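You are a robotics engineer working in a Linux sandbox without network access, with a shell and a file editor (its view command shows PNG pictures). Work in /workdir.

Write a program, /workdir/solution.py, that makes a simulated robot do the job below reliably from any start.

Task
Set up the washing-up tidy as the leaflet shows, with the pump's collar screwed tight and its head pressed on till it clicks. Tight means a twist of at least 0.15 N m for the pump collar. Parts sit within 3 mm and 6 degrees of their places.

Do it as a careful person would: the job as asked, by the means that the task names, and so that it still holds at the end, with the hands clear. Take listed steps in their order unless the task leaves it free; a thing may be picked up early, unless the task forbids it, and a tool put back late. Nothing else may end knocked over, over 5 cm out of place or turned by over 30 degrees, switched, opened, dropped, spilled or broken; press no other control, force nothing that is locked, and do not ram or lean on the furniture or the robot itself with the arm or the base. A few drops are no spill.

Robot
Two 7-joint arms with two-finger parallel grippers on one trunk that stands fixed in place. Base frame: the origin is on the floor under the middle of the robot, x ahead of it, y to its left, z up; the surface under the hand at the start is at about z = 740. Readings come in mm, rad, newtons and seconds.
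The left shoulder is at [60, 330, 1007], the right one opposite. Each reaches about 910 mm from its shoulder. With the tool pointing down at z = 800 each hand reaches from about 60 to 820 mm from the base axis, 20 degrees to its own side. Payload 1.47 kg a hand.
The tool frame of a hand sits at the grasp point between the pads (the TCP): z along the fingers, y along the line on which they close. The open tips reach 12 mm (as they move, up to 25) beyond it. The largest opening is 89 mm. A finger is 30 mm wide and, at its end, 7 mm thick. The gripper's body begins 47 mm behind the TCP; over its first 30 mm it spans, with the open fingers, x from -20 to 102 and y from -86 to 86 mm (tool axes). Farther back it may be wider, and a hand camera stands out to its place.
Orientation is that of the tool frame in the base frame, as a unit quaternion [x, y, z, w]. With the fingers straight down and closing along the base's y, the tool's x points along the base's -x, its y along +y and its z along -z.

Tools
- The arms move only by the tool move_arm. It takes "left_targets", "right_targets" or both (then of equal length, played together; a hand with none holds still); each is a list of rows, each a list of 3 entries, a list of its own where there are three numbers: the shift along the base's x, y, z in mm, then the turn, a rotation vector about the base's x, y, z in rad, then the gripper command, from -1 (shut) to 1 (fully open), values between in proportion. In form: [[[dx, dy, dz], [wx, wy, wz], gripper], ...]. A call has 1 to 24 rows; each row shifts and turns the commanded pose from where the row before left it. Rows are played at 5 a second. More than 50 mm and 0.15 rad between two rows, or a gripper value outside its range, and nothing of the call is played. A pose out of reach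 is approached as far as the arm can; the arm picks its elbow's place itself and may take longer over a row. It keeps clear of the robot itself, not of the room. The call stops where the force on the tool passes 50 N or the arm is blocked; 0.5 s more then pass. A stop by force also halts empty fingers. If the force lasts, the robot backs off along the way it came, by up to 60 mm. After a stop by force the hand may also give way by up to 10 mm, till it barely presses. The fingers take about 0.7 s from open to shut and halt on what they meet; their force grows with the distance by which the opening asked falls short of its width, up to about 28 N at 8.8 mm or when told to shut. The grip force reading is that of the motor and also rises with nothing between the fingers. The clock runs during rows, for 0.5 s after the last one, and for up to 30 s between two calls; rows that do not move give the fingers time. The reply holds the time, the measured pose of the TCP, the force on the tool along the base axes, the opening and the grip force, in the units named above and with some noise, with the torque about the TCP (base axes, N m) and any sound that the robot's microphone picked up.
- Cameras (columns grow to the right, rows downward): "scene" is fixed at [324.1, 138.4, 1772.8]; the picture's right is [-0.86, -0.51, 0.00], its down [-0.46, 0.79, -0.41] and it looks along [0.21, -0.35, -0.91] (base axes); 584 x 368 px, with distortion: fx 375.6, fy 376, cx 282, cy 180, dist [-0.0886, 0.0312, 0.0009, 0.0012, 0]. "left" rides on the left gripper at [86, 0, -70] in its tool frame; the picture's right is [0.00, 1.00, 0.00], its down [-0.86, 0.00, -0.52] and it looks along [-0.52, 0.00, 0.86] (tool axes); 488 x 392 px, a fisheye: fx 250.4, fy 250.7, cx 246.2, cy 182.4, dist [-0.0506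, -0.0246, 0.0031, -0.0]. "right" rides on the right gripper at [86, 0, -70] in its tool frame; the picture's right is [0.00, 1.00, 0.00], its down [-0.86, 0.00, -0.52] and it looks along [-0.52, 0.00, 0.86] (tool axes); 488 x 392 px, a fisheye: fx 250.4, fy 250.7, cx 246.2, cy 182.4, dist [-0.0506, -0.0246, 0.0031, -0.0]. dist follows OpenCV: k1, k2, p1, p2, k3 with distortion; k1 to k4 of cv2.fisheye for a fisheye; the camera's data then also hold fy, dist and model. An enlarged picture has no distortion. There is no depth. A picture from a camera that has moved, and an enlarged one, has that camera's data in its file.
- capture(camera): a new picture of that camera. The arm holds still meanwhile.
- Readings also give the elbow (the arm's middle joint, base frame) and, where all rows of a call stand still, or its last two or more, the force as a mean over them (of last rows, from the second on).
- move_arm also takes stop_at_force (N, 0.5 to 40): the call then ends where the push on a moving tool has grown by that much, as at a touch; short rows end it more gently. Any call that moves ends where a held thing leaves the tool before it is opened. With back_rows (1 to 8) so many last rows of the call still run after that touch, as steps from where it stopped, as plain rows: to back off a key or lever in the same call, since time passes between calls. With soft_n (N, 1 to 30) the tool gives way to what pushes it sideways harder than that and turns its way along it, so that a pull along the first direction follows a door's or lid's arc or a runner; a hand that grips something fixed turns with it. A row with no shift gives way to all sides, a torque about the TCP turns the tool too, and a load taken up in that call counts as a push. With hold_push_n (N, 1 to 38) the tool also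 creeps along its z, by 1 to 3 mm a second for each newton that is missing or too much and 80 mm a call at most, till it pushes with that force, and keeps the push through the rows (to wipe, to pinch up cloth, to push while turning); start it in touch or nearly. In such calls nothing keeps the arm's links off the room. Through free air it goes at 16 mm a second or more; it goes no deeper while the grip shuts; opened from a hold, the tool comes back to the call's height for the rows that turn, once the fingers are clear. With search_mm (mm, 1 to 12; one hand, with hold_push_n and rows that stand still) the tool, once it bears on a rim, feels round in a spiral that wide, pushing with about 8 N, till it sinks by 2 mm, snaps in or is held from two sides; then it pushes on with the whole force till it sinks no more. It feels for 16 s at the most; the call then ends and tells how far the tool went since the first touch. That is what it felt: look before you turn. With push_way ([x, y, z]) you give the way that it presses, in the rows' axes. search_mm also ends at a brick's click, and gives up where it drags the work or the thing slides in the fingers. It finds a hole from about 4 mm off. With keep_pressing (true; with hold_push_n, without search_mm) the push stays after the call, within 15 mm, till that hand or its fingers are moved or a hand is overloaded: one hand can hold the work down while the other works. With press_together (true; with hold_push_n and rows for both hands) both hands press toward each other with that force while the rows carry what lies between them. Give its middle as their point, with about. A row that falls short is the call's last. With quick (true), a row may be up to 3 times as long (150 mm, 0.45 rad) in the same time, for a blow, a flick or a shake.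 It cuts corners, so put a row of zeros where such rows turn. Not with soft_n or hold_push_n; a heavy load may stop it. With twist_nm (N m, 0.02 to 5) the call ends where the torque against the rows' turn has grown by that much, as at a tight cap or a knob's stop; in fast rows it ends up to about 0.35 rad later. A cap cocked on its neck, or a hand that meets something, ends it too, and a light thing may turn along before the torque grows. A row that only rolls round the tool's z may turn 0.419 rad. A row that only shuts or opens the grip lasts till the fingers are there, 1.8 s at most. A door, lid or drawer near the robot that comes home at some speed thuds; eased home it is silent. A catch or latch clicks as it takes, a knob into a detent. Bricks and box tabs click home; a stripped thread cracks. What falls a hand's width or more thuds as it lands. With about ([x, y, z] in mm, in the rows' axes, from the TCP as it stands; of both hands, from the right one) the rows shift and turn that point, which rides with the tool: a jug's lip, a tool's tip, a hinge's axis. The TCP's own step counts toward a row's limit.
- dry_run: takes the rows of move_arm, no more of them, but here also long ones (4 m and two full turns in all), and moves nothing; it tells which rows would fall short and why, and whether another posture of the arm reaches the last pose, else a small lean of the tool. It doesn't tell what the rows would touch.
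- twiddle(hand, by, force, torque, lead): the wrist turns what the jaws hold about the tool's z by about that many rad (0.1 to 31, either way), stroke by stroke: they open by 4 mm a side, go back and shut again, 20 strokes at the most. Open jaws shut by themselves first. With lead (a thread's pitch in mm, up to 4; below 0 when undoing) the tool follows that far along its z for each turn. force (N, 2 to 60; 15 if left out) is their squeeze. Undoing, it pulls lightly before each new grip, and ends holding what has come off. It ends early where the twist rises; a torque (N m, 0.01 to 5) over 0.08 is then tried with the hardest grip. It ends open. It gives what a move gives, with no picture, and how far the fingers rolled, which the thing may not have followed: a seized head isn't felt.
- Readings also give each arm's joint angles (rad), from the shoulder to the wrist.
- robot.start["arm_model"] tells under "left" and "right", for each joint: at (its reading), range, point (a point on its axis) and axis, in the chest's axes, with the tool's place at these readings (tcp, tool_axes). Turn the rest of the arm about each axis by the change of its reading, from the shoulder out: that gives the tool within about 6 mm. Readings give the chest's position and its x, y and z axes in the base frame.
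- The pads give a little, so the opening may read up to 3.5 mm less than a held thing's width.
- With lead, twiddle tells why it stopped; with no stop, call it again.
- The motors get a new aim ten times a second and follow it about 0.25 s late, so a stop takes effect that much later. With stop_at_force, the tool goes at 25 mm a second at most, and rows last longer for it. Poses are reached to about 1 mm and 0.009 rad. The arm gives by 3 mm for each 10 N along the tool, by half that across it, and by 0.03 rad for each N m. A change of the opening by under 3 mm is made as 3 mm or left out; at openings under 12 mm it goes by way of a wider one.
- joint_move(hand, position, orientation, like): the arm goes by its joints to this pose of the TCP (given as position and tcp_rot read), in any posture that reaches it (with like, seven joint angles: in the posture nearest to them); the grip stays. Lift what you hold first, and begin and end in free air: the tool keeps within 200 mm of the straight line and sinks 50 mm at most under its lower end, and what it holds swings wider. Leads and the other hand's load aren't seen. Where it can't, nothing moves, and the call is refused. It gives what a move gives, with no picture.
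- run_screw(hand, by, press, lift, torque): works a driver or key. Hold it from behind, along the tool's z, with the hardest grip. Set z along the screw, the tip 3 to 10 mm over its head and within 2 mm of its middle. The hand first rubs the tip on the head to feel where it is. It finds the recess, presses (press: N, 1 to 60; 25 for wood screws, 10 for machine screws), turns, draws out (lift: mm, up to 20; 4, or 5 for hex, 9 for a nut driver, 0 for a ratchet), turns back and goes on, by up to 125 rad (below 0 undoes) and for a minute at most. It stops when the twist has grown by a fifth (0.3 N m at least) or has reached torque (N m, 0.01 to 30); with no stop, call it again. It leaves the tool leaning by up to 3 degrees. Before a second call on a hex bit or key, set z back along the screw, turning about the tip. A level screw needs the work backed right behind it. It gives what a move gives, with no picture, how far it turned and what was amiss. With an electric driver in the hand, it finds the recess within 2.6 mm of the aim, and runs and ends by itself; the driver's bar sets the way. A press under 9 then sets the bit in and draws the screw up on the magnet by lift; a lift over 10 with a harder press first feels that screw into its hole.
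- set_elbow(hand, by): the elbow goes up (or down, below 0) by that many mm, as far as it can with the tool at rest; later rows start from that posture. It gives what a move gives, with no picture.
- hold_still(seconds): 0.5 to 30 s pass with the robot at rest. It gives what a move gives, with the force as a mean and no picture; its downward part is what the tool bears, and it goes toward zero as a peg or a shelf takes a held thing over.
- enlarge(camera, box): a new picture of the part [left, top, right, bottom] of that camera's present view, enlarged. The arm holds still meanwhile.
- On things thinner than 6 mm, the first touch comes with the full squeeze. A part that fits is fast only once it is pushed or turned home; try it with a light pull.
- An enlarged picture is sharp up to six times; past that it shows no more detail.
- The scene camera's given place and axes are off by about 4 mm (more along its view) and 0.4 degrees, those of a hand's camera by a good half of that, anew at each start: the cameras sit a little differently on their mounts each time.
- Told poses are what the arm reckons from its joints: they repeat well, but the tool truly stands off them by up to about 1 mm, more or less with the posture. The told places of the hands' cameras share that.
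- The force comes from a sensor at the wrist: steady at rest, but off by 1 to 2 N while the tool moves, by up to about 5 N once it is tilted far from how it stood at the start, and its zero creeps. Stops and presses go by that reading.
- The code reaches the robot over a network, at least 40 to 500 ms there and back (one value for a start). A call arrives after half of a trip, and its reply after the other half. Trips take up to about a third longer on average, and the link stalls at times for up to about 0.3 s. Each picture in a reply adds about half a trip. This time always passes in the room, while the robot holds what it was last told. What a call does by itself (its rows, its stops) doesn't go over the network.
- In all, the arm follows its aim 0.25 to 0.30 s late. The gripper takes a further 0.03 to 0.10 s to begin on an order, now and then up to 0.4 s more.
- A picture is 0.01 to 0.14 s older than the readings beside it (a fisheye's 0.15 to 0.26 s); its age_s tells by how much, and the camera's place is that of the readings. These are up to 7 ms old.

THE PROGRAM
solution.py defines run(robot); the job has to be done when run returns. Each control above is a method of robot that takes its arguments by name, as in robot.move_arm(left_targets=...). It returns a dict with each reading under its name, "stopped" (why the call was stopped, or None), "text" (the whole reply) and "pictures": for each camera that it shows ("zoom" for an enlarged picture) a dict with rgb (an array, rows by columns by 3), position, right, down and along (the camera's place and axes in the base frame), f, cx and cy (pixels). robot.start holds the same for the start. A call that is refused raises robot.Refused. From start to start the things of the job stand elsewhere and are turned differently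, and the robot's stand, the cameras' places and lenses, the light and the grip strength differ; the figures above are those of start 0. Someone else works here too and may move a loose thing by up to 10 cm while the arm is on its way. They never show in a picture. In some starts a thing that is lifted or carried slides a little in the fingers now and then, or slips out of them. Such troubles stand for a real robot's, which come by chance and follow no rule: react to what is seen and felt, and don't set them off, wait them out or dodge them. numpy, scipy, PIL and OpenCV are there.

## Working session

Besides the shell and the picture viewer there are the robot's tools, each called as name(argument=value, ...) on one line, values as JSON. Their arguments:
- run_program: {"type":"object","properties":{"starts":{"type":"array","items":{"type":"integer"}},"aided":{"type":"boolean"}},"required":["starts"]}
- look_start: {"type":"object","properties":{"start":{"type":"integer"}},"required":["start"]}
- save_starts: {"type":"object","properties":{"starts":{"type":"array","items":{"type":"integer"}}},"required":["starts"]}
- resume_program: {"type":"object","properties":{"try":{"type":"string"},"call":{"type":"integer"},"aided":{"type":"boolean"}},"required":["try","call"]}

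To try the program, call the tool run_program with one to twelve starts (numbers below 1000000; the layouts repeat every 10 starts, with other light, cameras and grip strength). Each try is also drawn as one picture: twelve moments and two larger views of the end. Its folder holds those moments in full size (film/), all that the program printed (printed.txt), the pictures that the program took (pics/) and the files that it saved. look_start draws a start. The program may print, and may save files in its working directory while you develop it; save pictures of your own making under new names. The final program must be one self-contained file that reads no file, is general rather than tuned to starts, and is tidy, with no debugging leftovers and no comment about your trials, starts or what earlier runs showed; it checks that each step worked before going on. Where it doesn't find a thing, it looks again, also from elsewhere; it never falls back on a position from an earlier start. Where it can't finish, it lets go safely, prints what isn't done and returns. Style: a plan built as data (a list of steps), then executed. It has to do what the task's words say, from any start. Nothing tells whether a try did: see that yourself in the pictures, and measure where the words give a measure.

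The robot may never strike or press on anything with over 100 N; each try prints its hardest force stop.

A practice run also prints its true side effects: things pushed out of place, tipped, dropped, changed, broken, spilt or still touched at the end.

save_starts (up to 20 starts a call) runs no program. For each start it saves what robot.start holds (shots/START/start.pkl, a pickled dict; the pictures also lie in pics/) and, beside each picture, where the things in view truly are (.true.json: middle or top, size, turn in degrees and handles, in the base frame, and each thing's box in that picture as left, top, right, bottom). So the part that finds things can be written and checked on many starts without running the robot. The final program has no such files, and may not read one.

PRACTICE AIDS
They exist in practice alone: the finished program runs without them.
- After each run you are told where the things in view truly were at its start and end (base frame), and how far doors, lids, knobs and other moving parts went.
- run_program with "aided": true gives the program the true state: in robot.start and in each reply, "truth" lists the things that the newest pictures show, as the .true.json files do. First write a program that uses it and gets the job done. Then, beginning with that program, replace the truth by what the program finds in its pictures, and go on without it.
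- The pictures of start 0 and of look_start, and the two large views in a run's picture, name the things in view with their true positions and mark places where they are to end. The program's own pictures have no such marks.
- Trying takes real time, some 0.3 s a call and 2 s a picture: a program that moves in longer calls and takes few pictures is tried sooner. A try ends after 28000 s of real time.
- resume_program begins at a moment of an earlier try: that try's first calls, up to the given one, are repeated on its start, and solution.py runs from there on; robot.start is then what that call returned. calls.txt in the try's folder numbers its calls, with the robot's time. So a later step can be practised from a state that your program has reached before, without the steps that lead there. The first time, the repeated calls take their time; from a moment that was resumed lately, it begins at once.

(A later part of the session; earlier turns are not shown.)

```bash
cd /workdir; cat src/a_geometry.py src/b_body.py src/c_things.py
```

```text
"""Sets up the washing-up tidy as its leaflet shows.

The parts are found and measured by fitting their shapes to the pictures of the hand cameras.
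Grips and paths are chosen with a model of the arms and of the things on the bench.
Lengths are in mm and angles in rad; a pose is a 4 x 4 matrix.
"""
import itertools
from contextlib import contextmanager, suppress
from dataclasses import dataclass
from functools import cached_property, lru_cache, partial
from operator import attrgetter, itemgetter
from types import SimpleNamespace

import cv2
import numpy as np
from scipy.sparse.csgraph import dijkstra
from scipy.spatial import Delaunay, cKDTree
from scipy.spatial.transform import Rotation

X, Y, Z = np.eye(3)
DEG = np.pi / 180


# ---------------------------------------------------------------- poses

def length(v):
    return np.linalg.norm(v, axis=-1)


def unit(v):
    return np.asarray(v, float) / np.maximum(length(v), 1e-9)[..., None]


def rot(rotvec):
    return Rotation.from_rotvec(rotvec).as_matrix()


def rotvec_of(matrix):
    return Rotation.from_matrix(matrix).as_rotvec()


def pose_of(position=(0, 0, 0), axes=np.eye(3)):
    """A pose, or a stack of poses from stacks of positions or axes."""
    pose = np.zeros(np.broadcast_shapes(np.shape(position)[:-1], np.shape(axes)[:-2]) + (4, 4))
    pose[..., :3, :3], pose[..., :3, 3], pose[..., 3, 3] = axes, position, 1
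    return pose


def turned(rotvec):
    return pose_of(axes=rot(rotvec))


def inv(pose):
    return np.linalg.inv(pose)


def carry(pose, points):
    """Points given in the frame `pose`, in its parent frame; for a stack of poses, a stack of them."""
    origin = pose[:3, 3] if pose.ndim == 2 else pose[..., None, :3, 3]
    return np.asarray(points) @ pose[..., :3, :3].swapaxes(-1, -2) + origin


def shifted(pose, shift):
    return pose_of(shift) @ pose


def backed(tool, by):
    """The tool's pose drawn back along its fingers."""
    return tool @ pose_of(np.multiply.outer(by, -Z))


def spins(count):
    """Turns about z, evenly spread round the circle."""
    return turned(np.outer(np.arange(count) * 2 * np.pi / count, Z))


def twisted(pose, twist, pivot):
    """The pose turned by twist[3:] about `pivot` and shifted by twist[:3]."""
    return pose_of(pivot + twist[:3]) @ turned(twist[3:]) @ pose_of(-pivot) @ pose


def twist_between(before, after, point):
    """The shift of a point of a body, and the body's turn, from one pose to another."""
    return np.hstack([carry(after, point) - carry(before, point), rotvec_of(after[:3, :3] @ before[:3, :3].T)])


def angle_between(a, b):
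    return np.arccos(np.clip((unit(a) * unit(b)).sum(axis=-1), -1, 1))


def turn_onto(a, b):
    """The shortest rotation vector that turns direction a into direction b."""
    return unit(np.cross(a, b)) * angle_between(a, b)


def levelled(pose, pivot):
    """The pose stood upright about a point of its own."""
    return pose_of(carry(pose, pivot), rot(heading(pose[:3, 0]) * Z)) @ pose_of(-pivot)


def spread_ways(count):
    """Directions spread evenly over all sides."""
    heights, turns = np.linspace(-1, 1, 2 * count + 1)[1::2], 2.4 * np.arange(count)
    return np.column_stack([np.sqrt(1 - heights ** 2)[:, None] * np.column_stack([np.cos(turns), np.sin(turns)]), heights])


def heading(direction):
    return np.arctan2(direction[..., 1], direction[..., 0])


def wrapped(angle, period=2 * np.pi):
    return (angle + period / 2) % period - period / 2


# ---------------------------------------------------------------- meshes

class Mesh:
    """Triangles, with the edges that can show in a picture."""

    def __init__(self, *pieces):
        starts = np.cumsum([0] + [len(points) for points, _ in pieces])
        self.points = np.vstack([points for points, _ in pieces])
        faces = np.vstack([faces + start for (_, faces), start in zip(pieces, starts)])
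        _, first, same = np.unique(np.round(self.points, 3) + 0.0, axis=0, return_index=True, return_inverse=True)
        faces = first[same.ravel()][faces]
        corners = self.points[faces]
        normals = np.cross(corners[:, 1] - corners[:, 0], corners[:, 2] - corners[:, 0])
        areas = np.linalg.norm(normals, axis=1) / 2
        self.faces, self.normals, self.areas = faces[areas > 1e-6], unit(normals[areas > 1e-6]), areas[areas > 1e-6]
        sides = np.sort(self.faces[:, [0, 1, 1, 2, 2, 0]].reshape(-1, 2), axis=1)
        order = np.lexsort(sides.T)
        pairs = np.flatnonzero((sides[order[:-1]] == sides[order[1:]]).all(axis=1))
        self.edges = sides[order[pairs]]
        self.beside = np.stack([order[pairs], order[pairs + 1]], axis=1) // 3
        self.creased = (self.normals[self.beside[:, 0]] * self.normals[self.beside[:, 1]]).sum(axis=1) < np.cos(52 * DEG)
        self.middle = (self.points.min(axis=0) + self.points.max(axis=0)) / 2
        self.radius = np.linalg.norm(self.points - self.middle, axis=1).max()

    def scatter(self, count):
        """Points spread evenly over the surface, and the normals there."""
        chance = np.random.default_rng(0)
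        which = np.searchsorted(np.cumsum(self.areas) / self.areas.sum(), (np.arange(count) + 0.5) / count)
        shares = chance.dirichlet(np.ones(3), count)
        return np.einsum('nk,nkj->nj', shares, self.points[self.faces[which]]), self.normals[which]


def loft(rings, capped=(True, True)):
    """A skin over closed rings of equally many points, which run anticlockwise about the way it grows."""
    rings = np.array(rings, float)
    if capped[0]:
        rings = np.concatenate([np.broadcast_to(rings[0].mean(axis=0), rings[:1].shape), rings])
    if capped[1]:
        rings = np.concatenate([rings, np.broadcast_to(rings[-1].mean(axis=0), rings[:1].shape)])
    index = np.arange(rings.shape[0] * rings.shape[1]).reshape(rings.shape[:2])
    beside = np.roll(index, -1, axis=1)
    faces = np.stack([index[:-1], beside[:-1], beside[1:], index[:-1], beside[1:], index[1:]], axis=-1)
    return rings.reshape(-1, 3), faces.reshape(-1, 3)


def ring(half_x, half_y, corner, z, at=(0, 0), steps=4):
    """A rectangle with round corners; a circle where all three sizes agree."""
    angles = (np.arange(4)[:, None] + np.linspace(0, 1, steps + 1)) * np.pi / 2
    signs = np.array([[1, 1], [-1, 1], [-1, -1], [1, -1]])[:, None]
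    flat = signs * [half_x - corner, half_y - corner] + corner * np.stack([np.cos(angles), np.sin(angles)], axis=-1)
    return np.column_stack([flat.reshape(-1, 2) + at, np.full(4 * (steps + 1), z)])


def lathe(profile, steps=10):
    """A round body from (radius, height) pairs, listed from the bottom outward and up."""
    return loft([ring(r, r, r, z, steps=steps) for r, z in profile])


def block(low, high):
    (x, y, _), (half_x, half_y, _) = np.add(low, high) / 2, np.subtract(high, low) / 2
    return loft([ring(half_x, half_y, 0, z, (x, y), 1) for z in (low[2], high[2])])


def tube(path, radius):
    """A round bar along (x, z) points."""
    path = np.array([(x, 0, z) for x, z in path], float)
    legs = unit(np.diff(path, axis=0))
    ways = unit(np.vstack([legs[:1], legs[:-1] + legs[1:], legs[-1:]]))
    circle = ring(radius, radius, radius, 0)
    return loft([point + circle[:, :1] * np.cross(Y, way) + circle[:, 1:2] * Y for point, way in zip(path, ways)])


def plate(outline, holes):
    """A level face inside one ring, with holes."""
    def dense(loop):
        ends = np.roll(loop, -1, axis=0)
        return np.vstack([np.linspace(a, b, int(np.linalg.norm(b - a) // 12) + 1, endpoint=False) for a, b in zip(loop, ends)])
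    loops = [dense(loop) for loop in [outline] + holes]
    points = np.vstack(loops)
    owner = np.repeat(np.arange(len(loops)), [len(loop) for loop in loops])
    faces = Delaunay(points[:, :2]).simplices
    return points, faces[(owner[faces] != owner[faces[:, :1]]).any(axis=1) | (owner[faces[:, 0]] == 0)]


# ---------------------------------------------------------------- the robot's body

TABLE = 740.0
WIDE_OPEN = 88.8
CAMERA = pose_of((85.8, 0, -70.3), np.column_stack([Y, unit((-0.8559, 0, -0.5172)), unit((-0.5172, 0, 0.8559))]))
PARKED = np.array([0.0, -0.55, 0.0, 2.15, 0.0, 1.45, -2.5])
LOWEST = np.array([-1.7, -1.3, -0.9, 0.58, -2.2, -1.4, -2.88])     # joint ranges, with room to spare
HIGHEST = np.array([1.7, 1.7, 0.9, 2.8, 2.2, 2.4, 2.88])


def tip_length(opening):
    """How far the finger tips reach beyond the TCP."""
    return np.sqrt(55 ** 2 - (opening / 2 - 8.9) ** 2) - 30


def withdrawn(tool, by):
    """The tool's pose drawn back from a grip: upward where the fingers point about down, else along them."""
    closing, fingers = tool[..., :3, 1], tool[..., :3, 2]
    way = np.where(fingers[..., 2:] < -np.cos(35 * DEG), unit(Z - closing * closing[..., 2:]), -fingers)
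    return shifted(tool, way * np.asarray(by)[..., None])


def ball_block(low, high, radius):
    """Balls (x, y, z, radius) that fill a box."""
    spans = [np.linspace(a + radius, b - radius, int(np.ceil((b - a) / (1.4 * radius) - 0.42))) if b - a > 2 * radius
             else [(a + b) / 2] for a, b in zip(low, high)]
    return np.array([(*centre, radius) for centre in itertools.product(*spans)])


def ball_row(start, end, radius):
    count = int(np.ceil(length(np.subtract(end, start)) / (0.8 * radius))) + 1
    return np.column_stack([np.linspace(start, end, count), np.full(count, radius)])


@lru_cache(None)
def hand_balls(opening):
    """Balls that cover a gripper with its camera, in the tool's frame."""
    pad, tip = opening / 2, tip_length(opening)
    knuckle = (0, np.interp(opening, (0, 44, 89), (38, 58, 73)), np.interp(opening, (0, 44, 89), (-39, -52, -68)))
    finger = np.vstack([ball_block((-16, pad, tip - 44), (16, pad + 6.5, tip), 3.25),
                        ball_block((-9, pad, tip - 52), (9, pad + 14, tip - 7), 7),
                        ball_row((0, pad + 14, tip - 56), knuckle, 16)])
    return np.vstack([finger, finger * [1, -1, 1, 1],
                      ball_block((-24, -56, -90), (24, 56, -45), 20), ball_block((-42, -56, -155), (42, 56, -70), 28),
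                      ball_block((68, -16, -101), (112, 16, -54), 16), ball_row((80, 0, -92), (37, 0, -120), 16),
                      ball_block((-61, -30, -128), (-29, 30, -72), 16), ball_row((0, 0, -150), (0, 0, -250), 50)])


class Arm:
    """One arm: its kinematics, its last readings and what it holds."""

    def __init__(self, hand, start):
        model = start['arm_model'][hand]
        chest = pose_of(start['chest position'], np.transpose(start['chest axes']))
        self.hand, self.lens = hand, start['pictures'][hand]
        self.zero = np.array(model['at'])
        self.pivots, self.axes = carry(chest, model['point']), unit(model['axis']) @ chest[:3, :3].T
        self.zero_tool = chest @ pose_of(model['tcp'], rot(rotvec_of(np.transpose(model['tool_axes']))))
        shoulder, _, upper, elbow, wrist = self.pivots[:5]
        forearm = self.axes[4] * (self.axes[4] @ (elbow - wrist))
        outward = self.axes * np.sign(shoulder[1])
        bulge = wrist + 80 * outward[5]
        self.limbs = {1: ball_row(shoulder - 60 * outward[1], upper, 75),
                      3: np.vstack([ball_row(elbow - 40 * outward[3], elbow + 60 * outward[3], 65),
                                    ball_row(wrist + forearm, wrist + 0.6 * forearm, 60)]),
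                      4: np.vstack([ball_row(wrist + 0.55 * forearm, bulge + 0.25 * forearm, 52),
                                    ball_row(bulge + 0.25 * forearm, bulge, 48)]),
                      5: np.vstack([ball_row(bulge, wrist - 25 * outward[5], 50), ball_row(wrist, backed(self.zero_tool, 250)[:3, 3], 52)])}
        self.mount = np.eye(4)      # where the camera truly sits, in the frame of its told pose
        self.white = None           # the bench's colour to this camera
        self.order = 1.0            # the gripper's standing command
        self.held = None            # the thing in the fingers
        self.hold = None            # its pose in the tool's frame
        self.grip = None            # the grip with which it was taken
        self.source = None          # the tool's pose when it was taken
        self.read(start)

    def read(self, reply):
        self.tool = pose_of(reply[f'{self.hand}_position'], Rotation.from_quat(reply[f'{self.hand}_tcp_rot']).as_matrix())
        self.joints = np.array(reply[f'{self.hand}_joint angles'])
        self.opening = reply[f'{self.hand}_opening']
        self.force = np.array(reply[f'{self.hand}_wrist_force'])
        if self.held:
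            self.held.pose = self.tool @ self.hold

    def links(self, joints):
        """For each row of joint angles, how each link has moved from the model's posture."""
        turns = rot(((joints - self.zero)[..., None] * self.axes).reshape(-1, 3)).reshape(-1, 7, 3, 3)
        links = pose_of(self.pivots - (turns @ self.pivots[..., None])[..., 0], turns)
        for i in range(1, 7):
            links[:, i] = links[:, i - 1] @ links[:, i]
        return links

    def tools(self, joints):
        return self.links(joints)[:, 6] @ self.zero_tool

    def solve(self, targets, seeds=None):
        """Joint angles with the elbow up for a stack of tool poses, and which of them are in reach."""
        joints = np.array(np.broadcast_to(PARKED if seeds is None else seeds, (len(targets), 7)))
        if seeds is None:
            joints[:, 0] = self.axes[0, 2] * heading(backed(targets, 250)[:, :3, 3] - self.pivots[0])
        for damping in np.geomspace(60, 3, 18 if seeds is None else 10):
            links = self.links(joints)
            tools = links[:, 6] @ self.zero_tool
            axes = (links[:, :6, :3, :3] @ self.axes[:6, :, None])[..., 0]
            pivots = (links[:, :6, :3, :3] @ self.pivots[:6, :, None])[..., 0] + links[:, :6, :3, 3]
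            effects = np.concatenate([np.cross(axes, tools[:, None, :3, 3] - pivots),
                                      200 * np.cross(axes, tools[:, None, :3, 2])], axis=2)
            misses = np.hstack([(targets - tools)[:, :3, 3], 200 * (targets - tools)[:, :3, 2]])
            pull = (damping * np.array([0, 0, 0.9, 0, 0.25, 0])) ** 2
            steps = np.linalg.solve(effects @ effects.swapaxes(1, 2) + np.diag(pull + damping ** 2),
                                    effects @ misses[..., None] - (pull * joints[:, :6])[..., None])[..., 0]
            steps /= np.maximum(np.abs(steps).max(axis=1, keepdims=True) / 0.5, 1)
            joints[:, :6] = np.clip(joints[:, :6] + steps, LOWEST[:6], HIGHEST[:6])
        left = inv(self.tools(joints)) @ targets
        joints[:, 6] += heading(left[:, :3, 0]) * np.sign(self.axes[6] @ self.zero_tool[:3, 2])
        if seeds is None:
            joints[:, 6] = wrapped(joints[:, 6])
        return joints, (length(left[:, :3, 3]) < 1.5) & (length(left[:, :2, 2]) < 0.01) & (np.abs(joints[:, 6]) < HIGHEST[6])

    def limb_balls(self, joints):
        links = self.links(joints)
        return np.concatenate([moved_balls(links[:, link], balls) for link, balls in self.limbs.items()], axis=1)

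    def balls(self, joints, loaded=True):
        """Balls that cover the arm, its hand and its load in each of these postures."""
        balls = hand_balls(round(self.opening))
        if self.held and loaded:
            balls = np.vstack([balls, moved_balls(self.hold, self.held.balls)])
        return np.concatenate([self.limb_balls(joints), moved_balls(self.tools(joints), balls)], axis=1)


def moved_balls(poses, balls):
    centres = carry(poses, balls[:, :3])
    return np.concatenate([centres, np.broadcast_to(balls[:, 3:], centres.shape[:-1] + (1,))], axis=-1)


def strain(joints):
    """How awkward postures are: a swung elbow, a stretched or folded arm, a wrist bent back, a joint near its end."""
    _, _, swing, elbow, twist, wrist, roll = np.where(np.arange(7) == 5, joints, np.abs(joints)).T
    excesses = [swing / 0.45, twist / 1.6, (1.0 - elbow) / 0.4, (elbow - 2.45) / 0.25,
                (0.45 - wrist) / 0.4, (wrist - 2.0) / 0.3, (roll - 2.55) / 0.35]
    return sum(np.maximum(excess, 0) ** 2 for excess in excesses)


# ---------------------------------------------------------------- the things

ROUND = 24          # a round thing counts as having this many equal sides
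UPRIGHT, UPSIDE_DOWN = np.eye(3), rot(np.pi * X)
ON_SIDE, ON_END = rot(90 * DEG * X), rot(90 * DEG * Y)
GRIP = np.dtype([('tool', float, (4, 4)), ('width', float), ('flaw', float), ('stand_off', float)])


@dataclass
class Pinch:
    """A place where the pads may close on a thing, from any side."""
    centre: tuple
    axes: list          # the lines on which they may close
    width: float
    depth: float        # how far the tips reach past the centre
    flaw: float = 0.0   # how much worse it holds than the best pinch
    aside: float = 0.0  # how far off the pads' middle the centre lies, either way


def fan(axis, about, count=ROUND):
    """Directions all round `about`, beginning with `axis`."""
    return list(rot(np.outer(np.arange(count) * 2 * np.pi / count, about)) @ axis)


class Thing:
    """A shape with its colour, its ways of resting and of being held, and its pose once that is known.

    The colour is given relative to the bench's.
    """

    def __init__(self, name, pieces, colour, sides=1, rests=(UPRIGHT,), pinches=(), bears=True, headings=(-np.pi, np.pi)):
        self.name, self.mesh, self.colour = name, Mesh(*pieces), np.array(colour, float)
        self.sides, self.pinches = sides, pinches
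        self.bears = bears          # whether other things can lie on it
        self.headings = headings    # between which it may be turned
        self.rests = [self.resting(axes) for axes in rests]
        self.skin = self.mesh.scatter(int(self.mesh.areas.sum() / (4 if pinches else 9)))[0]
        self.tree = cKDTree(self.skin)
        self.balls = np.column_stack([self.mesh.scatter(120)[0], np.full(120, 3.0)])
        outermost = np.unique((self.mesh.points @ spread_ways(60).T).argmax(axis=0))
        self.feet = np.vstack([self.mesh.points[outermost], self.balls[::5, :3]])
        self.pose = None
        self.last = None        # where it was when it was lost from sight
        self.riders = set()     # the things that are seated on it

    @property
    def middle(self):
        return carry(self.pose, self.mesh.middle)

    @property
    def stack(self):
        """Itself and all that rides on it."""
        return [self] + [thing for rider in self.riders for thing in rider.stack]

    def lose(self):
        if self.pose is not None:
            self.last, self.pose = self.pose, None

    def move_to(self, pose):
        """Takes a newly measured pose; its riders go along."""
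        before = self.last if self.pose is None else self.pose
        self.pose = pose if before is None else self.turned_like(pose, before)
        for rider in self.stack[1:]:
            if rider.pose is not None:
                rider.pose = self.pose @ inv(before) @ rider.pose

    def turned_like(self, pose, model):
        """Of the poses in which it looks the same as in `pose`, the one nearest to `model`."""
        (xx, xy), (yx, yy) = (inv(pose) @ model)[:2, :2]
        off = np.arctan2(yx - xy, xx + yy)
        return pose @ turned((off if self.sides == ROUND else off - wrapped(off, 2 * np.pi / self.sides)) * Z)

    def apart(self, one, other):
        """How far its surface in one pose lies, on average, from its surface in the other."""
        return self.tree.query(carry(inv(other) @ one, self.balls[:, :3]))[0].mean()

    def resting(self, axes):
        """The pose, turned like this, in which it touches z = 0 with its middle over the origin."""
        x, y, _ = axes @ self.mesh.middle
        return pose_of((-x, -y, -(self.mesh.points @ axes[2]).min()), axes)

    def grip(self, tool, width, flaw=0.0):
        stand_off = tip_length(width) - carry(inv(tool), self.mesh.points)[:, 2].min() + 20
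        return np.array([(tool, width, flaw, stand_off)], GRIP)

    @cached_property
    def grips(self):
        """All tool poses, in its own frame, at which nothing but the pads touches it."""
        grips = []
        for pinch in self.pinches:
            for closing, aside in itertools.product(pinch.axes, {pinch.aside, -pinch.aside}):
                for way in fan(unit(np.cross(closing, Y if abs(closing[1]) < 0.5 else X)), closing, 48):
                    tool = pose_of(pinch.centre, np.column_stack([np.cross(closing, way), closing, way]))
                    tool = tool @ pose_of((aside, 0, pinch.depth - tip_length(pinch.width)))
                    balls = moved_balls(tool, hand_balls(round(pinch.width)))
                    if (self.tree.query(balls[:, :3], distance_upper_bound=30)[0] > balls[:, 3] - 0.9).all():
                        grips.append(self.grip(tool, pinch.width, pinch.flaw))
        return np.concatenate(grips)


def tray_shape():
    outer = [ring(120 - i, 52 - i, 10 - i, z) for i, z in ((0, 0), (0, 22.5), (0.45, 23.55), (1.5, 24))]
    pockets = [[ring(half_x + i, half_y + i, corner + i, z, at, steps) for i, z in ((0.8, 24), (0, 20), (0, 9))]
               for at, half_x, half_y, corner, steps in (((-82, 0), 27.3, 27.3, 2.8, 2), ((0, -13), 42.1, 28.3, 2.8, 2),
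                                                         ((82, -13), 28.1, 28.1, 28.1, 10))]
    holes = [[ring(r, r, r, z, (x, 37)) for r, z in ((4.7, 24), (3.65, 20), (3.65, 9))] for x in (-25, 95)]
    return ([loft(outer, (True, False)), plate(outer[-1], [hollow[0] for hollow in pockets + holes])]
            + [loft(hollow, (False, True)) for hollow in pockets + holes])


def board_shape():
    return [loft([ring(280, 135, 15, z) for z in (0, 10)]),
            block((-200, 50, 10), (-170, 80, 54)), block((-62, 108, 10), (82, 128, 54))]


def leaflet_shape():
    """The leaning sheet and, as thin panels, the frames of its pictures."""
    panels = [(a, b, low, high) for low, high in ((98, 185), (185, 270)) for a, b in ((-199, -100), (-100, 0), (0, 99), (99, 199))]
    panels += [(-199, -100, 9, 98), (-100, 49, 9, 98), (55, 192, 17, 78)]
    pieces = [block((-210, 0, 0), (210, 3, 297))]
    pieces += [block((a + 0.1, -0.3, low + 0.1), (b - 0.1, 0.1, high - 0.1)) for a, b, low, high in panels]
    return [(points @ rot(28.5 * DEG * X), faces) for points, faces in pieces]


def cradle_shape():
    return ([block((x - 5, -27, 0), (x + 5, 27, 8)) for x in (-36, 36)]
            + [block((-40.99, y - 4, 8), (40.99, y + 4, 15.5)) for y in (-23, -7.67, 7.67, 23)]
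            + [block((-30, y - 2.9, 15.5), (30, y + 2.9, 41.4)) for y in (-23, 23)])


def flask_shape():
    body = [ring(26 - i, 26 - i, 7 - i, z) for i, z in ((2.6, 0), (0.8, 0.8), (0, 2.6), (0, 88.4), (0.8, 90.2), (2.6, 91))]
    neck = [(21.7, 90.5), (19.1, 96.2), (12.1, 100.8), (13.4, 105), (13.4, 118.8), (12.4, 119.9), (10.7, 119.9), (10.7, 91.5)]
    return [loft(body), lathe(neck)]


def collar_shape():
    profile = [(15, 0), (17.6, 0), (17.6, 16.5), (15.7, 18), (8.6, 18), (8.6, 15.2), (15, 15.2), (15, 0)]
    return [loft([ring(r, r, r, z, steps=10) for r, z in profile], (False, False))]


def rail_shape():
    bend = [(46 + 14 * np.cos(a), 121.5 + 14 * np.sin(a)) for a in np.linspace(0, np.pi / 2, 6)]
    half = [(60, 0), (60, 119.5)] + bend + [(44, 135.5)]
    return [tube(half + [(-x, z) for x, z in half[::-1]], 3)]


def make_things():
    brush = [(20.1, 0), (19.6, 26.5), (20.7, 26.5), (21.1, 30), (20.8, 35), (17.3, 39.7), (11, 41.7), (10.6, 49),
             (15.3, 56), (17, 62), (16.2, 67), (12.3, 70.4), (6, 71.7)]
    barrel = [(2.9, 0), (2.9, 65.5), (8.4, 73.6), (8.4, 105), (13, 105), (13, 107.5), (7.45, 107.5), (7.45, 120.6),
              (4, 123), (4, 137.9), (2.9, 139)]
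    dish = [(26, 0), (27, 1), (27, 25), (26, 26), (24.7, 26), (23.7, 25), (23.7, 5)]
    head = [lathe([(4, 12), (4, 0), (10.8, 0), (12, 19.4), (10, 22)]), tube([(9, 16), (37.8, 15.5), (45.1, 11)], 3.3)]
    spout_down = rot(11 * DEG * Y)
    return SimpleNamespace(
        tray=Thing('tray', tray_shape(), (0.42, 0.53, 0.49)),
        board=Thing('board', board_shape(), (0.83, 0.63, 0.45)),
        leaflet=Thing('leaflet', leaflet_shape(), (1.24, 1.24, 1.26), bears=False, headings=(-135 * DEG, -45 * DEG)),
        cradle=Thing('sponge cradle', cradle_shape(), (0.75, 0.59, 0.4), 2, (UPRIGHT, ON_SIDE, ON_END, UPSIDE_DOWN),
                     [Pinch((0, 0, 32), [Y], 52, 11), Pinch((0, 0, 35), [Y], 52, 6, 0.5),
                      Pinch((0, 0, 14), [Y], 54, 8, 1), Pinch((0, 20, 25), [Z, -Z], 34, 8, 2)]),
        dish=Thing('brush dish', [lathe(dish, 12)], (0.8, 0.75, 0.68), ROUND, (UPRIGHT, ON_END, UPSIDE_DOWN),
                   [Pinch((0, 0, 22), [Y], 54, 3.5, 0.5), Pinch((0, 0, 13), [Y], 54, 7), Pinch((0, 19, 13), [Z, -Z], 26, 10, 2),
                    Pinch((0, 22.7, 22), [Y, -Y], 8.7, 3.5, 1.5)]),
        brush=Thing('palm brush', [lathe(brush)], (0.94, 0.79, 0.56), ROUND, (UPRIGHT, ON_END),
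                    [Pinch((0, 0, 32), [Y], 42, 7), Pinch((0, 0, 62), [Y], 34, 10, 1)]),
        flask=Thing('flask', flask_shape(), (1.12, 1.07, 1.0), 4, (UPRIGHT, ON_END),
                    [Pinch((0, 0, 80), [Y], 52, 12), Pinch((0, 0, 65), [Y], 52, 12)]),
        barrel=Thing('pump barrel', [lathe(barrel, 8)], (0.92, 0.89, 0.87), ROUND, (rot(84.5 * DEG * Y),),
                     [Pinch((0, 0, 115), [Y], 15, 5), Pinch((0, 0, 125), [Y], 15, 10, 1), Pinch((0, 0, 87), [Y], 17, 6, 2)]),
        collar=Thing('pump collar', collar_shape(), (0.64, 0.64, 0.62), ROUND, (UPRIGHT, ON_END, UPSIDE_DOWN),
                     [Pinch((0, 0, 10), [Y], 35.5, 6), Pinch((0, 0, 14), [Y], 35.5, 4, 0.7), Pinch((0, 0, 4), [Y], 35.5, 4, 0.7),
                      Pinch((0, 12, 9), [Z, -Z], 18, 8, 2)]),
        head=Thing('pump head', head, (0.29, 0.28, 0.27), 1, (UPRIGHT, spout_down @ ON_SIDE, spout_down @ ON_SIDE.T, ON_END.T, UPSIDE_DOWN),
                   [Pinch((0, 0, 13), fan(Y, Z), 23.5, 8), Pinch((0, 0, 17), fan(Y, Z), 23.5, 5, 0.7),
                    Pinch((0, 0, 7), fan(Y, Z), 22.5, 6, 2, 11), Pinch((0, 0, 7), [Y, -Y], 22.5, 4, 2),
                    Pinch((0, 0, 11), [Z, -Z], 22, 6, 2.5), Pinch((17.5, 0, 13), [X, -X], 59, 7, 4),
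                    Pinch((28, 0, 15.7), fan(Y, X), 6.6, 4, 6)]),
        rail=Thing('cloth rail', rail_shape(), (0.75, 0.7, 0.65), 2, (ON_SIDE,),
                   [Pinch((0, 0, 135.5), fan(Y, X), 6, 9), Pinch((0, 0, 135.5), [Z, -Z], 6, 1.5, 3),
                    Pinch((60, 0, 95), fan(Y, Z), 6, 6, 3), Pinch((60, 0, 95), [X, -X], 6, 1.5, 4)]))


@dataclass
class Seat:
    """Where a part belongs: at a point of another thing, upright and in line with a frame."""
    part: Thing
    base: Thing
    at: tuple
    frame: Thing
    depth: float                # how far the part sinks in
    entered: float = 5.0        # how far short of its place it is safely in
    leeway: float = 5.0         # how far aside it may seem to sit; more than its place allows where that guides it
    loose: float = 0.0          # how much higher it sits before it is screwed or pressed home
    push: float = 0.0           # with how many newtons the hand that brings it may press it on
    from_above: float = 0.0     # how much it matters that this hand comes from above

    @property
    def pose(self):
        return pose_of(carry(self.base.pose, self.at), rot(heading(self.frame.pose[:3, 0]) * Z))

    @property
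    def nearest(self):
        """The seated pose that asks the least turn of the part."""
        return self.part.turned_like(self.pose, self.part.pose)

    @property
    def miss(self):
        """The shift and turn that would seat the part."""
        return twist_between(self.part.pose, self.nearest, np.zeros(3))

    @property
    def holds(self):
        """Whether the part sits here; one that is fastened later may still be loose."""
        miss = twist_between(self.part.pose, self.nearest, self.part.mesh.middle)
        return (length(miss[:2]) < self.leeway and -self.loose - 4.5 < miss[2] < 4.5
                and length(miss[3:5]) < (12 if self.loose else 5.5) * DEG)

    @property
    def likely_poses(self):
        """Poses in which the part may have come to rest here."""
        heights = np.outer(np.arange(0, self.loose + 1, 2.5), Z)
        return (shifted(self.pose, heights)[:, None] @ spins(ROUND)[:ROUND // self.part.sides]).reshape(-1, 4, 4)


def make_seats(things):
    """The parts' places in the tidy, as the leaflet shows them, and the holders in which two of them come."""
    tray, board = things.tray, things.board
    return SimpleNamespace(
        cradle=Seat(things.cradle, tray, (0, -13, 9), tray, depth=15),
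        dish=Seat(things.dish, tray, (82, -13, 9), tray, depth=15),
        brush=Seat(things.brush, things.dish, (0, 0, 5), tray, depth=21, leeway=2.4),
        flask=Seat(things.flask, tray, (-82, 0, 9), tray, depth=15),
        barrel=Seat(things.barrel, things.flask, (0, 0, 15), tray, depth=105),
        collar=Seat(things.collar, things.barrel, (0, 0, 93), tray, depth=46, entered=11, leeway=4, loose=8, from_above=2),
        head=Seat(things.head, things.barrel, (0, 0, 129), tray, depth=10, entered=6.5, leeway=4, loose=8, push=22, from_above=4),
        rail=Seat(things.rail, tray, (35, 37, 9), tray, depth=15, leeway=2.6, from_above=4),
        barrel_holder=Seat(things.barrel, board, (-185, 65, 14), board, depth=40),
        rail_holder=Seat(things.rail, board, (10, 118, 14), board, depth=40))
```

```bash
cd /workdir; cat src/f_room.py
```

```text
# ---------------------------------------------------------------- keeping clear, and choosing paths and grips

FAR = 40.0                                  # gaps wider than this are all alike
BENCH_FRONT = 270.0                         # nothing stands nearer to the robot than this
HOVER = 9.0                                 # a part is lined up this high over the rim of its seat
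FUNNEL = np.array([(0, 0, 20, 20), (0, 0, 55, 45), (0, 0, 130, 80)])    # balls that fill the space a hand needs over a part
DETOUR = 6.0                                # the cost of setting a part down to take it anew


class Room:
    """What an arm has to keep clear of: the bench, its walls, the things on it and the other arm."""

    def __init__(self, things, other_arm, floor, walls):
        self.floor, self.walls = floor, walls
        self.points = np.vstack([carry(thing.pose, thing.skin) for thing in things] + [np.zeros((1, 3))])
        self.top = self.points[:, 2].max()
        self.tree, self.coarse_tree = (cKDTree(self.points[::step], 32, False, balanced_tree=False) for step in (1, 6))
        self.other_arm = other_arm[other_arm[:, 3] > 5]
        self.other_tree = cKDTree(self.other_arm[:, :3])

    def clearance(self, balls):
        """The narrowest gap that each set of balls leaves."""
        centres, radii = balls[..., :3], balls[..., 3]
        gaps = np.minimum(centres[..., 2] - np.where(centres[..., 0] > BENCH_FRONT, self.floor, TABLE) - radii, FAR)
        for radius in np.unique(radii[:1]):
            low = (radii == radius) & (centres[..., 2] < self.top + radius + FAR)
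            tree, reach = (self.coarse_tree, FAR) if radius > 12 else (self.tree, 12)
            gaps[low] = np.minimum(gaps[low], tree.query(centres[low], eps=0.05, distance_upper_bound=radius + reach)[0] - radius)
        big = radii > 5
        to_walls = np.minimum(self.walls[0] - centres[big][:, 0], centres[big][:, 1] - self.walls[1]) - radii[big]
        gaps[big] = np.minimum(gaps[big], np.minimum(to_walls, self.to_other_arm(balls[big]) - 15))
        return gaps.min(axis=-1)

    def to_other_arm(self, balls):
        apart, nearest = self.other_tree.query(balls[..., :3])
        return apart - self.other_arm[nearest, 3] - balls[..., 3]

    def in_sight(self, eyes, points):
        """For each eye, the share of the points that it sees."""
        rays = eyes[:, None] - points
        steps = points[:, None] + unit(rays)[:, :, None] * np.arange(10, 200, 6)[:, None]
        blocked = (self.tree.query(steps, distance_upper_bound=4)[0] < 4).any(axis=2)
        return 1 - (blocked | [screened(eye, points, self.other_arm) for eye in eyes]).mean(axis=1)

    def rise(self, thing, pose):
        """How far the thing has to be lifted to come free of its neighbours."""
        heights = np.arange(25, 150, 10)
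        gaps = self.clearance(moved_balls(shifted(pose, np.outer(heights, Z)), thing.balls))
        return heights[np.argmax(np.minimum(gaps, 8) - heights / 40)]


def strides(a, b):
    """How far apart postures are, in steps of about 2 cm of the arm's sweep."""
    return np.abs(a - b) @ [36, 36, 24, 24, 14, 14, 7]


def waypoints(arm, ends, count):
    """Postures through which a route may lead: drawn back from its ends, or strewn between them and the parked one."""
    seeds = ends.repeat(count, axis=0)
    tools = backed(arm.tools(seeds), CHANCE.uniform(-10, 80, len(seeds)))
    drawn, valid = arm.solve(shifted(tools, CHANCE.normal(60 * Z, (25, 25, 40), (len(seeds), 3))), seeds)
    strewn = CHANCE.dirichlet((0.6, 0.6, 0.6), 4 * count) @ [*ends, np.append(PARKED[:6], ends[:, 6].mean())]
    strewn = np.clip(strewn + CHANCE.normal(0, (0.2, 0.25, 0, 0.2, 0.3, 0.25, 0.3), strewn.shape), LOWEST, HIGHEST)
    return np.vstack([drawn[valid], strewn[strain(strewn) < 4]])


def find_route(arm, room, goal, count=14):
    """Postures that lead the arm to `goal` through free air, or None; more waypoints are drawn where a few don't do."""
    ends = np.array([arm.joints, goal])
    end_gaps = room.clearance(arm.balls(ends))

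    def crowding(postures):
        """For each posture, the cost of passing there; near the ends it need not be much freer than they are."""
        gaps, far = room.clearance(arm.balls(postures)), strides(postures[:, None], ends)
        wanted, least = (np.minimum((end_gaps + gain * far).min(axis=1), most) for gain, most in ((3, 30), (0.8, 14)))
        return np.where(gaps < np.maximum(least - 3, min(1, end_gaps[0] - 1)), np.inf, np.maximum(wanted - gaps, 0) ** 2 / 300)

    if crowding(np.linspace(*ends, int(strides(*ends)) + 3)).sum() < 1:
        return [goal]
    stops = waypoints(arm, ends, count)
    stops = np.vstack([ends, stops[crowding(stops) < 0.3]])
    lengths, tight = strides(stops[:, None], stops), np.maximum(30 - room.clearance(arm.balls(stops)), 0)
    costs, walked, route = 1 + lengths / 60 * (1 + (tight[:, None] + tight) / 4), set(), None
    for _ in range(5 * count):
        before, path = dijkstra(costs, indices=1, return_predecessors=True)[1], [0]
        while path[-1] != 1 and before[0] >= 0:
            path.append(before[path[-1]])
        legs = [leg for leg in itertools.pairwise(path) if leg not in walked]
        for a, b in legs:
            costs[a, b] = costs[b, a] = costs[a, b] + crowding(np.linspace(stops[a], stops[b], int(lengths[a, b]) + 3)).sum()
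        walked.update(legs)
        total = sum(costs[leg] for leg in itertools.pairwise(path))
        if 0 < total < (route[0] if route else np.inf):
            route = total, list(stops[path[1:]])
        if not legs:
            break
    return route[1] if route else find_route(arm, room, goal, 3 * count) if count < 40 and end_gaps[1] > 1 else None


def gap_for(width):
    """The opening with which the fingers go over a thing."""
    return min(round(width + 11), 88)


def over_bench(tools, widths):
    """Which of these tool poses point down or level, and keep the hand off the bench."""
    fit = tools[:, 2, 2] < 0.1
    for width in np.unique(widths):
        which, balls = fit & (widths == width), hand_balls(round(width))
        fit[which] = (tools[which, 2, :3] @ balls[:, :3].T - balls[:, 3]).min(axis=1) + tools[which, 2, 3] > TABLE + 1
    return fit


def rate_grips(arm, room, poses, grips, rise):
    """The cost of reaching in to each grip at each pose and of rising from there; inf where it can't be done."""
    tools = poses @ grips['tool']
    costs, fit = np.full(len(tools), np.inf), over_bench(tools, grips['width'])
    for width in np.unique(grips['width'][fit]):
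        wide, shut, live = hand_balls(gap_for(width)), hand_balls(round(width)), fit & (grips['width'] == width)
        at, away, above = tools[live], withdrawn(tools[live], grips['stand_off'][live]), shifted(tools[live], rise * Z)
        joints, valid = arm.solve(at)
        ends = [arm.solve(end, joints) for end in (away, above)]
        for end_joints, end_valid in ends:
            valid &= end_valid & (np.abs(end_joints - joints).max(axis=1) < 0.9)
        gaps = np.where(valid, FAR, -FAR)
        sweeps = [(wide, at), (shut, at), (wide, (2 * at + away) / 3), (wide, (at + 2 * away) / 3), (wide, away),
                  (shut, (2 * at + above) / 3), (shut, (at + 2 * above) / 3), (shut, above)]
        for balls, stations in sweeps:
            free = gaps > 0.8
            gaps[free] = np.minimum(gaps[free], room.clearance(moved_balls(stations[free], balls)))
        for posture in (joints, ends[0][0]) if (gaps > 0.8).any() else ():
            free = gaps > 0.8
            gaps[free] = np.minimum(gaps[free], room.clearance(arm.limb_balls(posture[free])))
        awkward = np.max([strain(posture) for posture in (joints, ends[0][0], ends[1][0])], axis=0)
        lean = angle_between(at[:, :3, 2], -Z) / (35 * DEG)
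        costs[live] = np.where(gaps > 0.8, lean ** 2 + awkward + (np.maximum(7 - gaps, 0) / 3.5) ** 2, np.inf)
    return costs


def best_turns(arm, room, poses, sides, grips, rise):
    """For each pose and grip: the least cost over a thing's equal sides, and the pose, so turned, that has it."""
    variants = np.broadcast_to(np.array(poses)[:, None, None] @ spins(sides), (len(poses), len(grips), sides, 4, 4))
    each = np.broadcast_to(grips[None, :, None], variants.shape[:3])
    costs = rate_grips(arm, room, variants.reshape(-1, 4, 4), each.ravel(), rise).reshape(variants.shape[:3])
    return costs.min(axis=2), np.take_along_axis(variants, costs.argmin(axis=2)[..., None, None, None], axis=2)[:, :, 0]


def rate_pose(pose, sides, rise, arm, room, grips):
    """For each grip: the cost of taking or leaving a thing in a pose, and that pose, turned so that the grip suits."""
    (costs,), (poses,) = best_turns(arm, room, [pose], sides, grips, rise)
    return costs, poses


def rate_seating(seat, arm, room, grips):
    costs, ends = rate_pose(seat.pose, seat.part.sides, seat.depth + HOVER + 15, arm, room, grips)
    lean = angle_between(grips['tool'][:, :3, 2], -Z) / (35 * DEG)
    return costs + seat.from_above * lean ** 2 + seat.push * np.maximum(grips['flaw'] - 2, 0), ends


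def stopovers(room, thing, board):
    """For each way of resting that is nearly as upright as the thing is now, or more so: poses just over free spots of the board."""
    spots = carry(board.pose, [(x, y, 14) for x in range(-230, 231, 20) for y in range(-90, 91, 20)])
    taken = room.points[room.points[:, 2] > spots[0, 2], :2]
    freedom = np.minimum(cKDTree(taken).query(spots[:, :2])[0], 110) - length(spots - thing.middle) / 20
    best = spots[np.argmax(freedom)]
    second = spots[np.argmax(np.where(length(spots - best) > 200, freedom, -np.inf))]
    for rest in [rest for rest in thing.rests if thing.pose[2, 2] - 0.75 < rest[2, 2] < thing.pose[2, 2] + 1.5] or thing.rests:
        turns = spins(8 if abs(rest[2, 2]) < 0.9 else max(8 // thing.sides, 1))
        yield np.concatenate([pose_of(spot) @ turns @ rest for spot in (best, second)])


@dataclass
class Move:
    """How to take a thing and where to put it."""
    cost: float = np.inf
    arm: Arm = None
    grip: np.void = None
    start: np.ndarray = None    # the thing's pose now, turned so that the grip suits
    end: np.ndarray = None
    kind: str = None            # 'seat', 'set down' or 'drag'


def ways_to_take(rooms, thing, grips, sides):
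    """For each arm that can take the thing, or holds it: its room, its grips, their costs and the poses that suit them."""
    holder = next((arm for arm in rooms if arm.held is thing), None)
    if holder:
        grip = thing.grip(inv(holder.hold), holder.grip['width'], holder.grip['flaw'])
        yield holder, rooms[holder], grip, np.zeros(1), thing.pose[None]
        return
    for arm, room in rooms.items():
        costs, starts = rate_pose(thing.pose, sides, room.rise(thing, thing.pose), arm, room, grips)
        best = np.argsort(costs + grips['flaw'])[:np.isfinite(costs).sum()]
        if len(best):
            yield arm, room, grips[best], (costs + grips['flaw'])[best], starts[best]


def better_move(best, takes, rate, extra, kind):
    """The cheapest of `best` and the moves that begin with one of the takes and end as `rate` tells, at an extra cost."""
    for arm, room, grips, costs, starts in takes:
        for first in range(0, len(grips), 30):
            if extra + costs[first] < best.cost:
                ends = zip(*rate(arm, room, grips[first:first + 30]))
                moves = [Move(extra + costs[i] + more, arm, grips[i], starts[i], end, kind) for i, (more, end) in enumerate(ends, first)]
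                best = min([best] + moves, key=attrgetter('cost'))
    return best


def onward_costs(rooms, seat, places):
    """For places with one way of resting: the cost of seating the part from there; a guess where that takes a further stopover."""
    thing, onward = seat.part, 55 + 20 * (1 - places[:, 2, 2])
    grips = thing.grips[over_bench(places[0] @ thing.grips['tool'], thing.grips['width'])]
    grips = grips[np.argsort(grips['flaw'] + 3 * grips['tool'][:, 2, 2])[:max(400 // thing.sides, 24)]]
    for arm, room in rooms.items():
        costs = rate_seating(seat, arm, room, grips)[0] + grips['flaw']
        best = np.argsort(costs)[:24]
        onward = np.minimum(onward, (best_turns(arm, room, places, thing.sides, grips[best], 25)[0] + costs[best]).min(axis=1))
    return onward


def plan_move(rooms, seat, board):
    """The best move of a part to its seat, or else to a stopover from where it gets there."""
    thing = seat.part
    takes = list(ways_to_take(rooms, thing, thing.grips, thing.sides))
    best = better_move(Move(), takes, partial(rate_seating, seat), 0, 'seat')
    if takes and best.cost > DETOUR + 4:
        options = [option for places in stopovers(takes[0][1], thing, board) for option in zip(onward_costs(rooms, seat, places), places)]
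        for onward, place in sorted(options, key=itemgetter(0)):
            best = better_move(best, takes, partial(rate_pose, place, thing.sides, 25), DETOUR + onward, 'set down')
    return best


def rate_dragging(thing, shift, arm, room, grips):
    costs = [rate_grips(arm, room, shifted(thing.pose, share * shift), grips, 25) for share in (1 / 3, 2 / 3, 1)]
    return np.max(costs, axis=0), [shifted(thing.pose, shift)] * len(grips)


def plan_drag(rooms, thing):
    """The best way to draw a thing out of a tight spot, with the shut finger tips pressed on its top."""
    skin = carry(thing.pose, thing.skin)
    top = skin[np.argmax(skin[:, 2] - 0.6 * length(skin - skin.mean(axis=0)))]
    leans = turned([np.zeros(3)] + [lean * DEG * axis for lean in (18, 36, 54) for axis in fan(X, Z, 12)])
    tools = pose_of(top) @ (leans[:, None] @ spins(12)).reshape(-1, 4, 4) @ turned(np.pi * X)
    lowest_tips = np.clip(-10 * tools[:, 2, :3], -1, 1) * (14, 6, tip_length(0))
    touches = np.concatenate([thing.grip(inv(thing.pose) @ tool, 0) for tool in tools @ pose_of(-lowest_tips)])
    takes, room, best = list(ways_to_take(rooms, thing, touches, 1)), next(iter(rooms.values())), Move()
    shifts = np.vstack([np.multiply(reach, fan(X, Z, 16)) for reach in (30, 60, 100)])
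    crowding = sum(FAR - room.clearance(moved_balls(pose_of(top + shifts), ball[None])) for ball in FUNNEL) / 4
    for cost, shift in sorted(zip(crowding + length(shifts) / 40, shifts), key=itemgetter(0)):
        gaps = room.clearance(moved_balls(shifted(thing.pose, np.linspace(0, shift, 14) + 7 * Z), thing.balls))
        if gaps.min() > min(gaps[0], 2) - 1.5:
            best = better_move(best, takes, partial(rate_dragging, thing, shift), cost, 'drag')
    return best


def plan_view(arm, room, screens, points, unlike, distances, steepness):
    """Postures, the best first, from which the arm's camera sees the points well, from another side than the eyes in `unlike`."""
    middle = points.mean(axis=0)
    ways = np.array([rot(turn * Z) @ rot(-slope * DEG * Y) @ X for slope in (28, 42, 56, 70, 82) for turn in np.arange(16) * np.pi / 8])
    eyes = np.vstack([middle + distance * ways for distance in distances])
    aims = unit(middle - eyes)
    level = unit(np.cross(aims, Z))
    cameras = pose_of(eyes, np.stack([level, np.cross(aims, level), aims], axis=2))[:, None] @ spins(8) @ turned(-10 * DEG * X)
    joints, valid = arm.solve(cameras.reshape(-1, 4, 4) @ inv(CAMERA))
    joints, eyes, valid = np.vstack([joints, arm.joints]), np.vstack([eyes, (arm.tool @ CAMERA)[:3, 3]]), np.append(valid, True)
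    merits = 8 * (1 - screens.in_sight(eyes, points)) + length(eyes - middle) / 200 + (unit(eyes - middle)[:, 2] - steepness) ** 2 * 12
    for eye in unlike:
        merits += (np.maximum(60 * DEG - angle_between(eyes - middle, eye - middle), 0) / (22 * DEG)) ** 2
    seen = carry(inv(arm.tool @ CAMERA), points)
    valid[-1] = (angle_between(seen, unit((0, -0.3, 1))) < 30 * DEG).all()
    costs = np.append(merits[:-1].repeat(8) + 0.8, merits[-1]) + strain(joints) + np.abs(joints - arm.joints).max(axis=1) / 4
    best = [i for i in np.argsort(np.where(valid, costs, np.inf))[:150] if valid[i]]
    balls = arm.balls(joints[best])
    costs = (costs[best] + (np.maximum(FAR - room.clearance(balls), 0) / 6) ** 2
             + (np.maximum(120 - room.to_other_arm(balls).min(axis=1), 0) / 40) ** 2)
    return [joints[best[i]] for i in np.argsort(costs)[:4] if costs[i] < 30]
```

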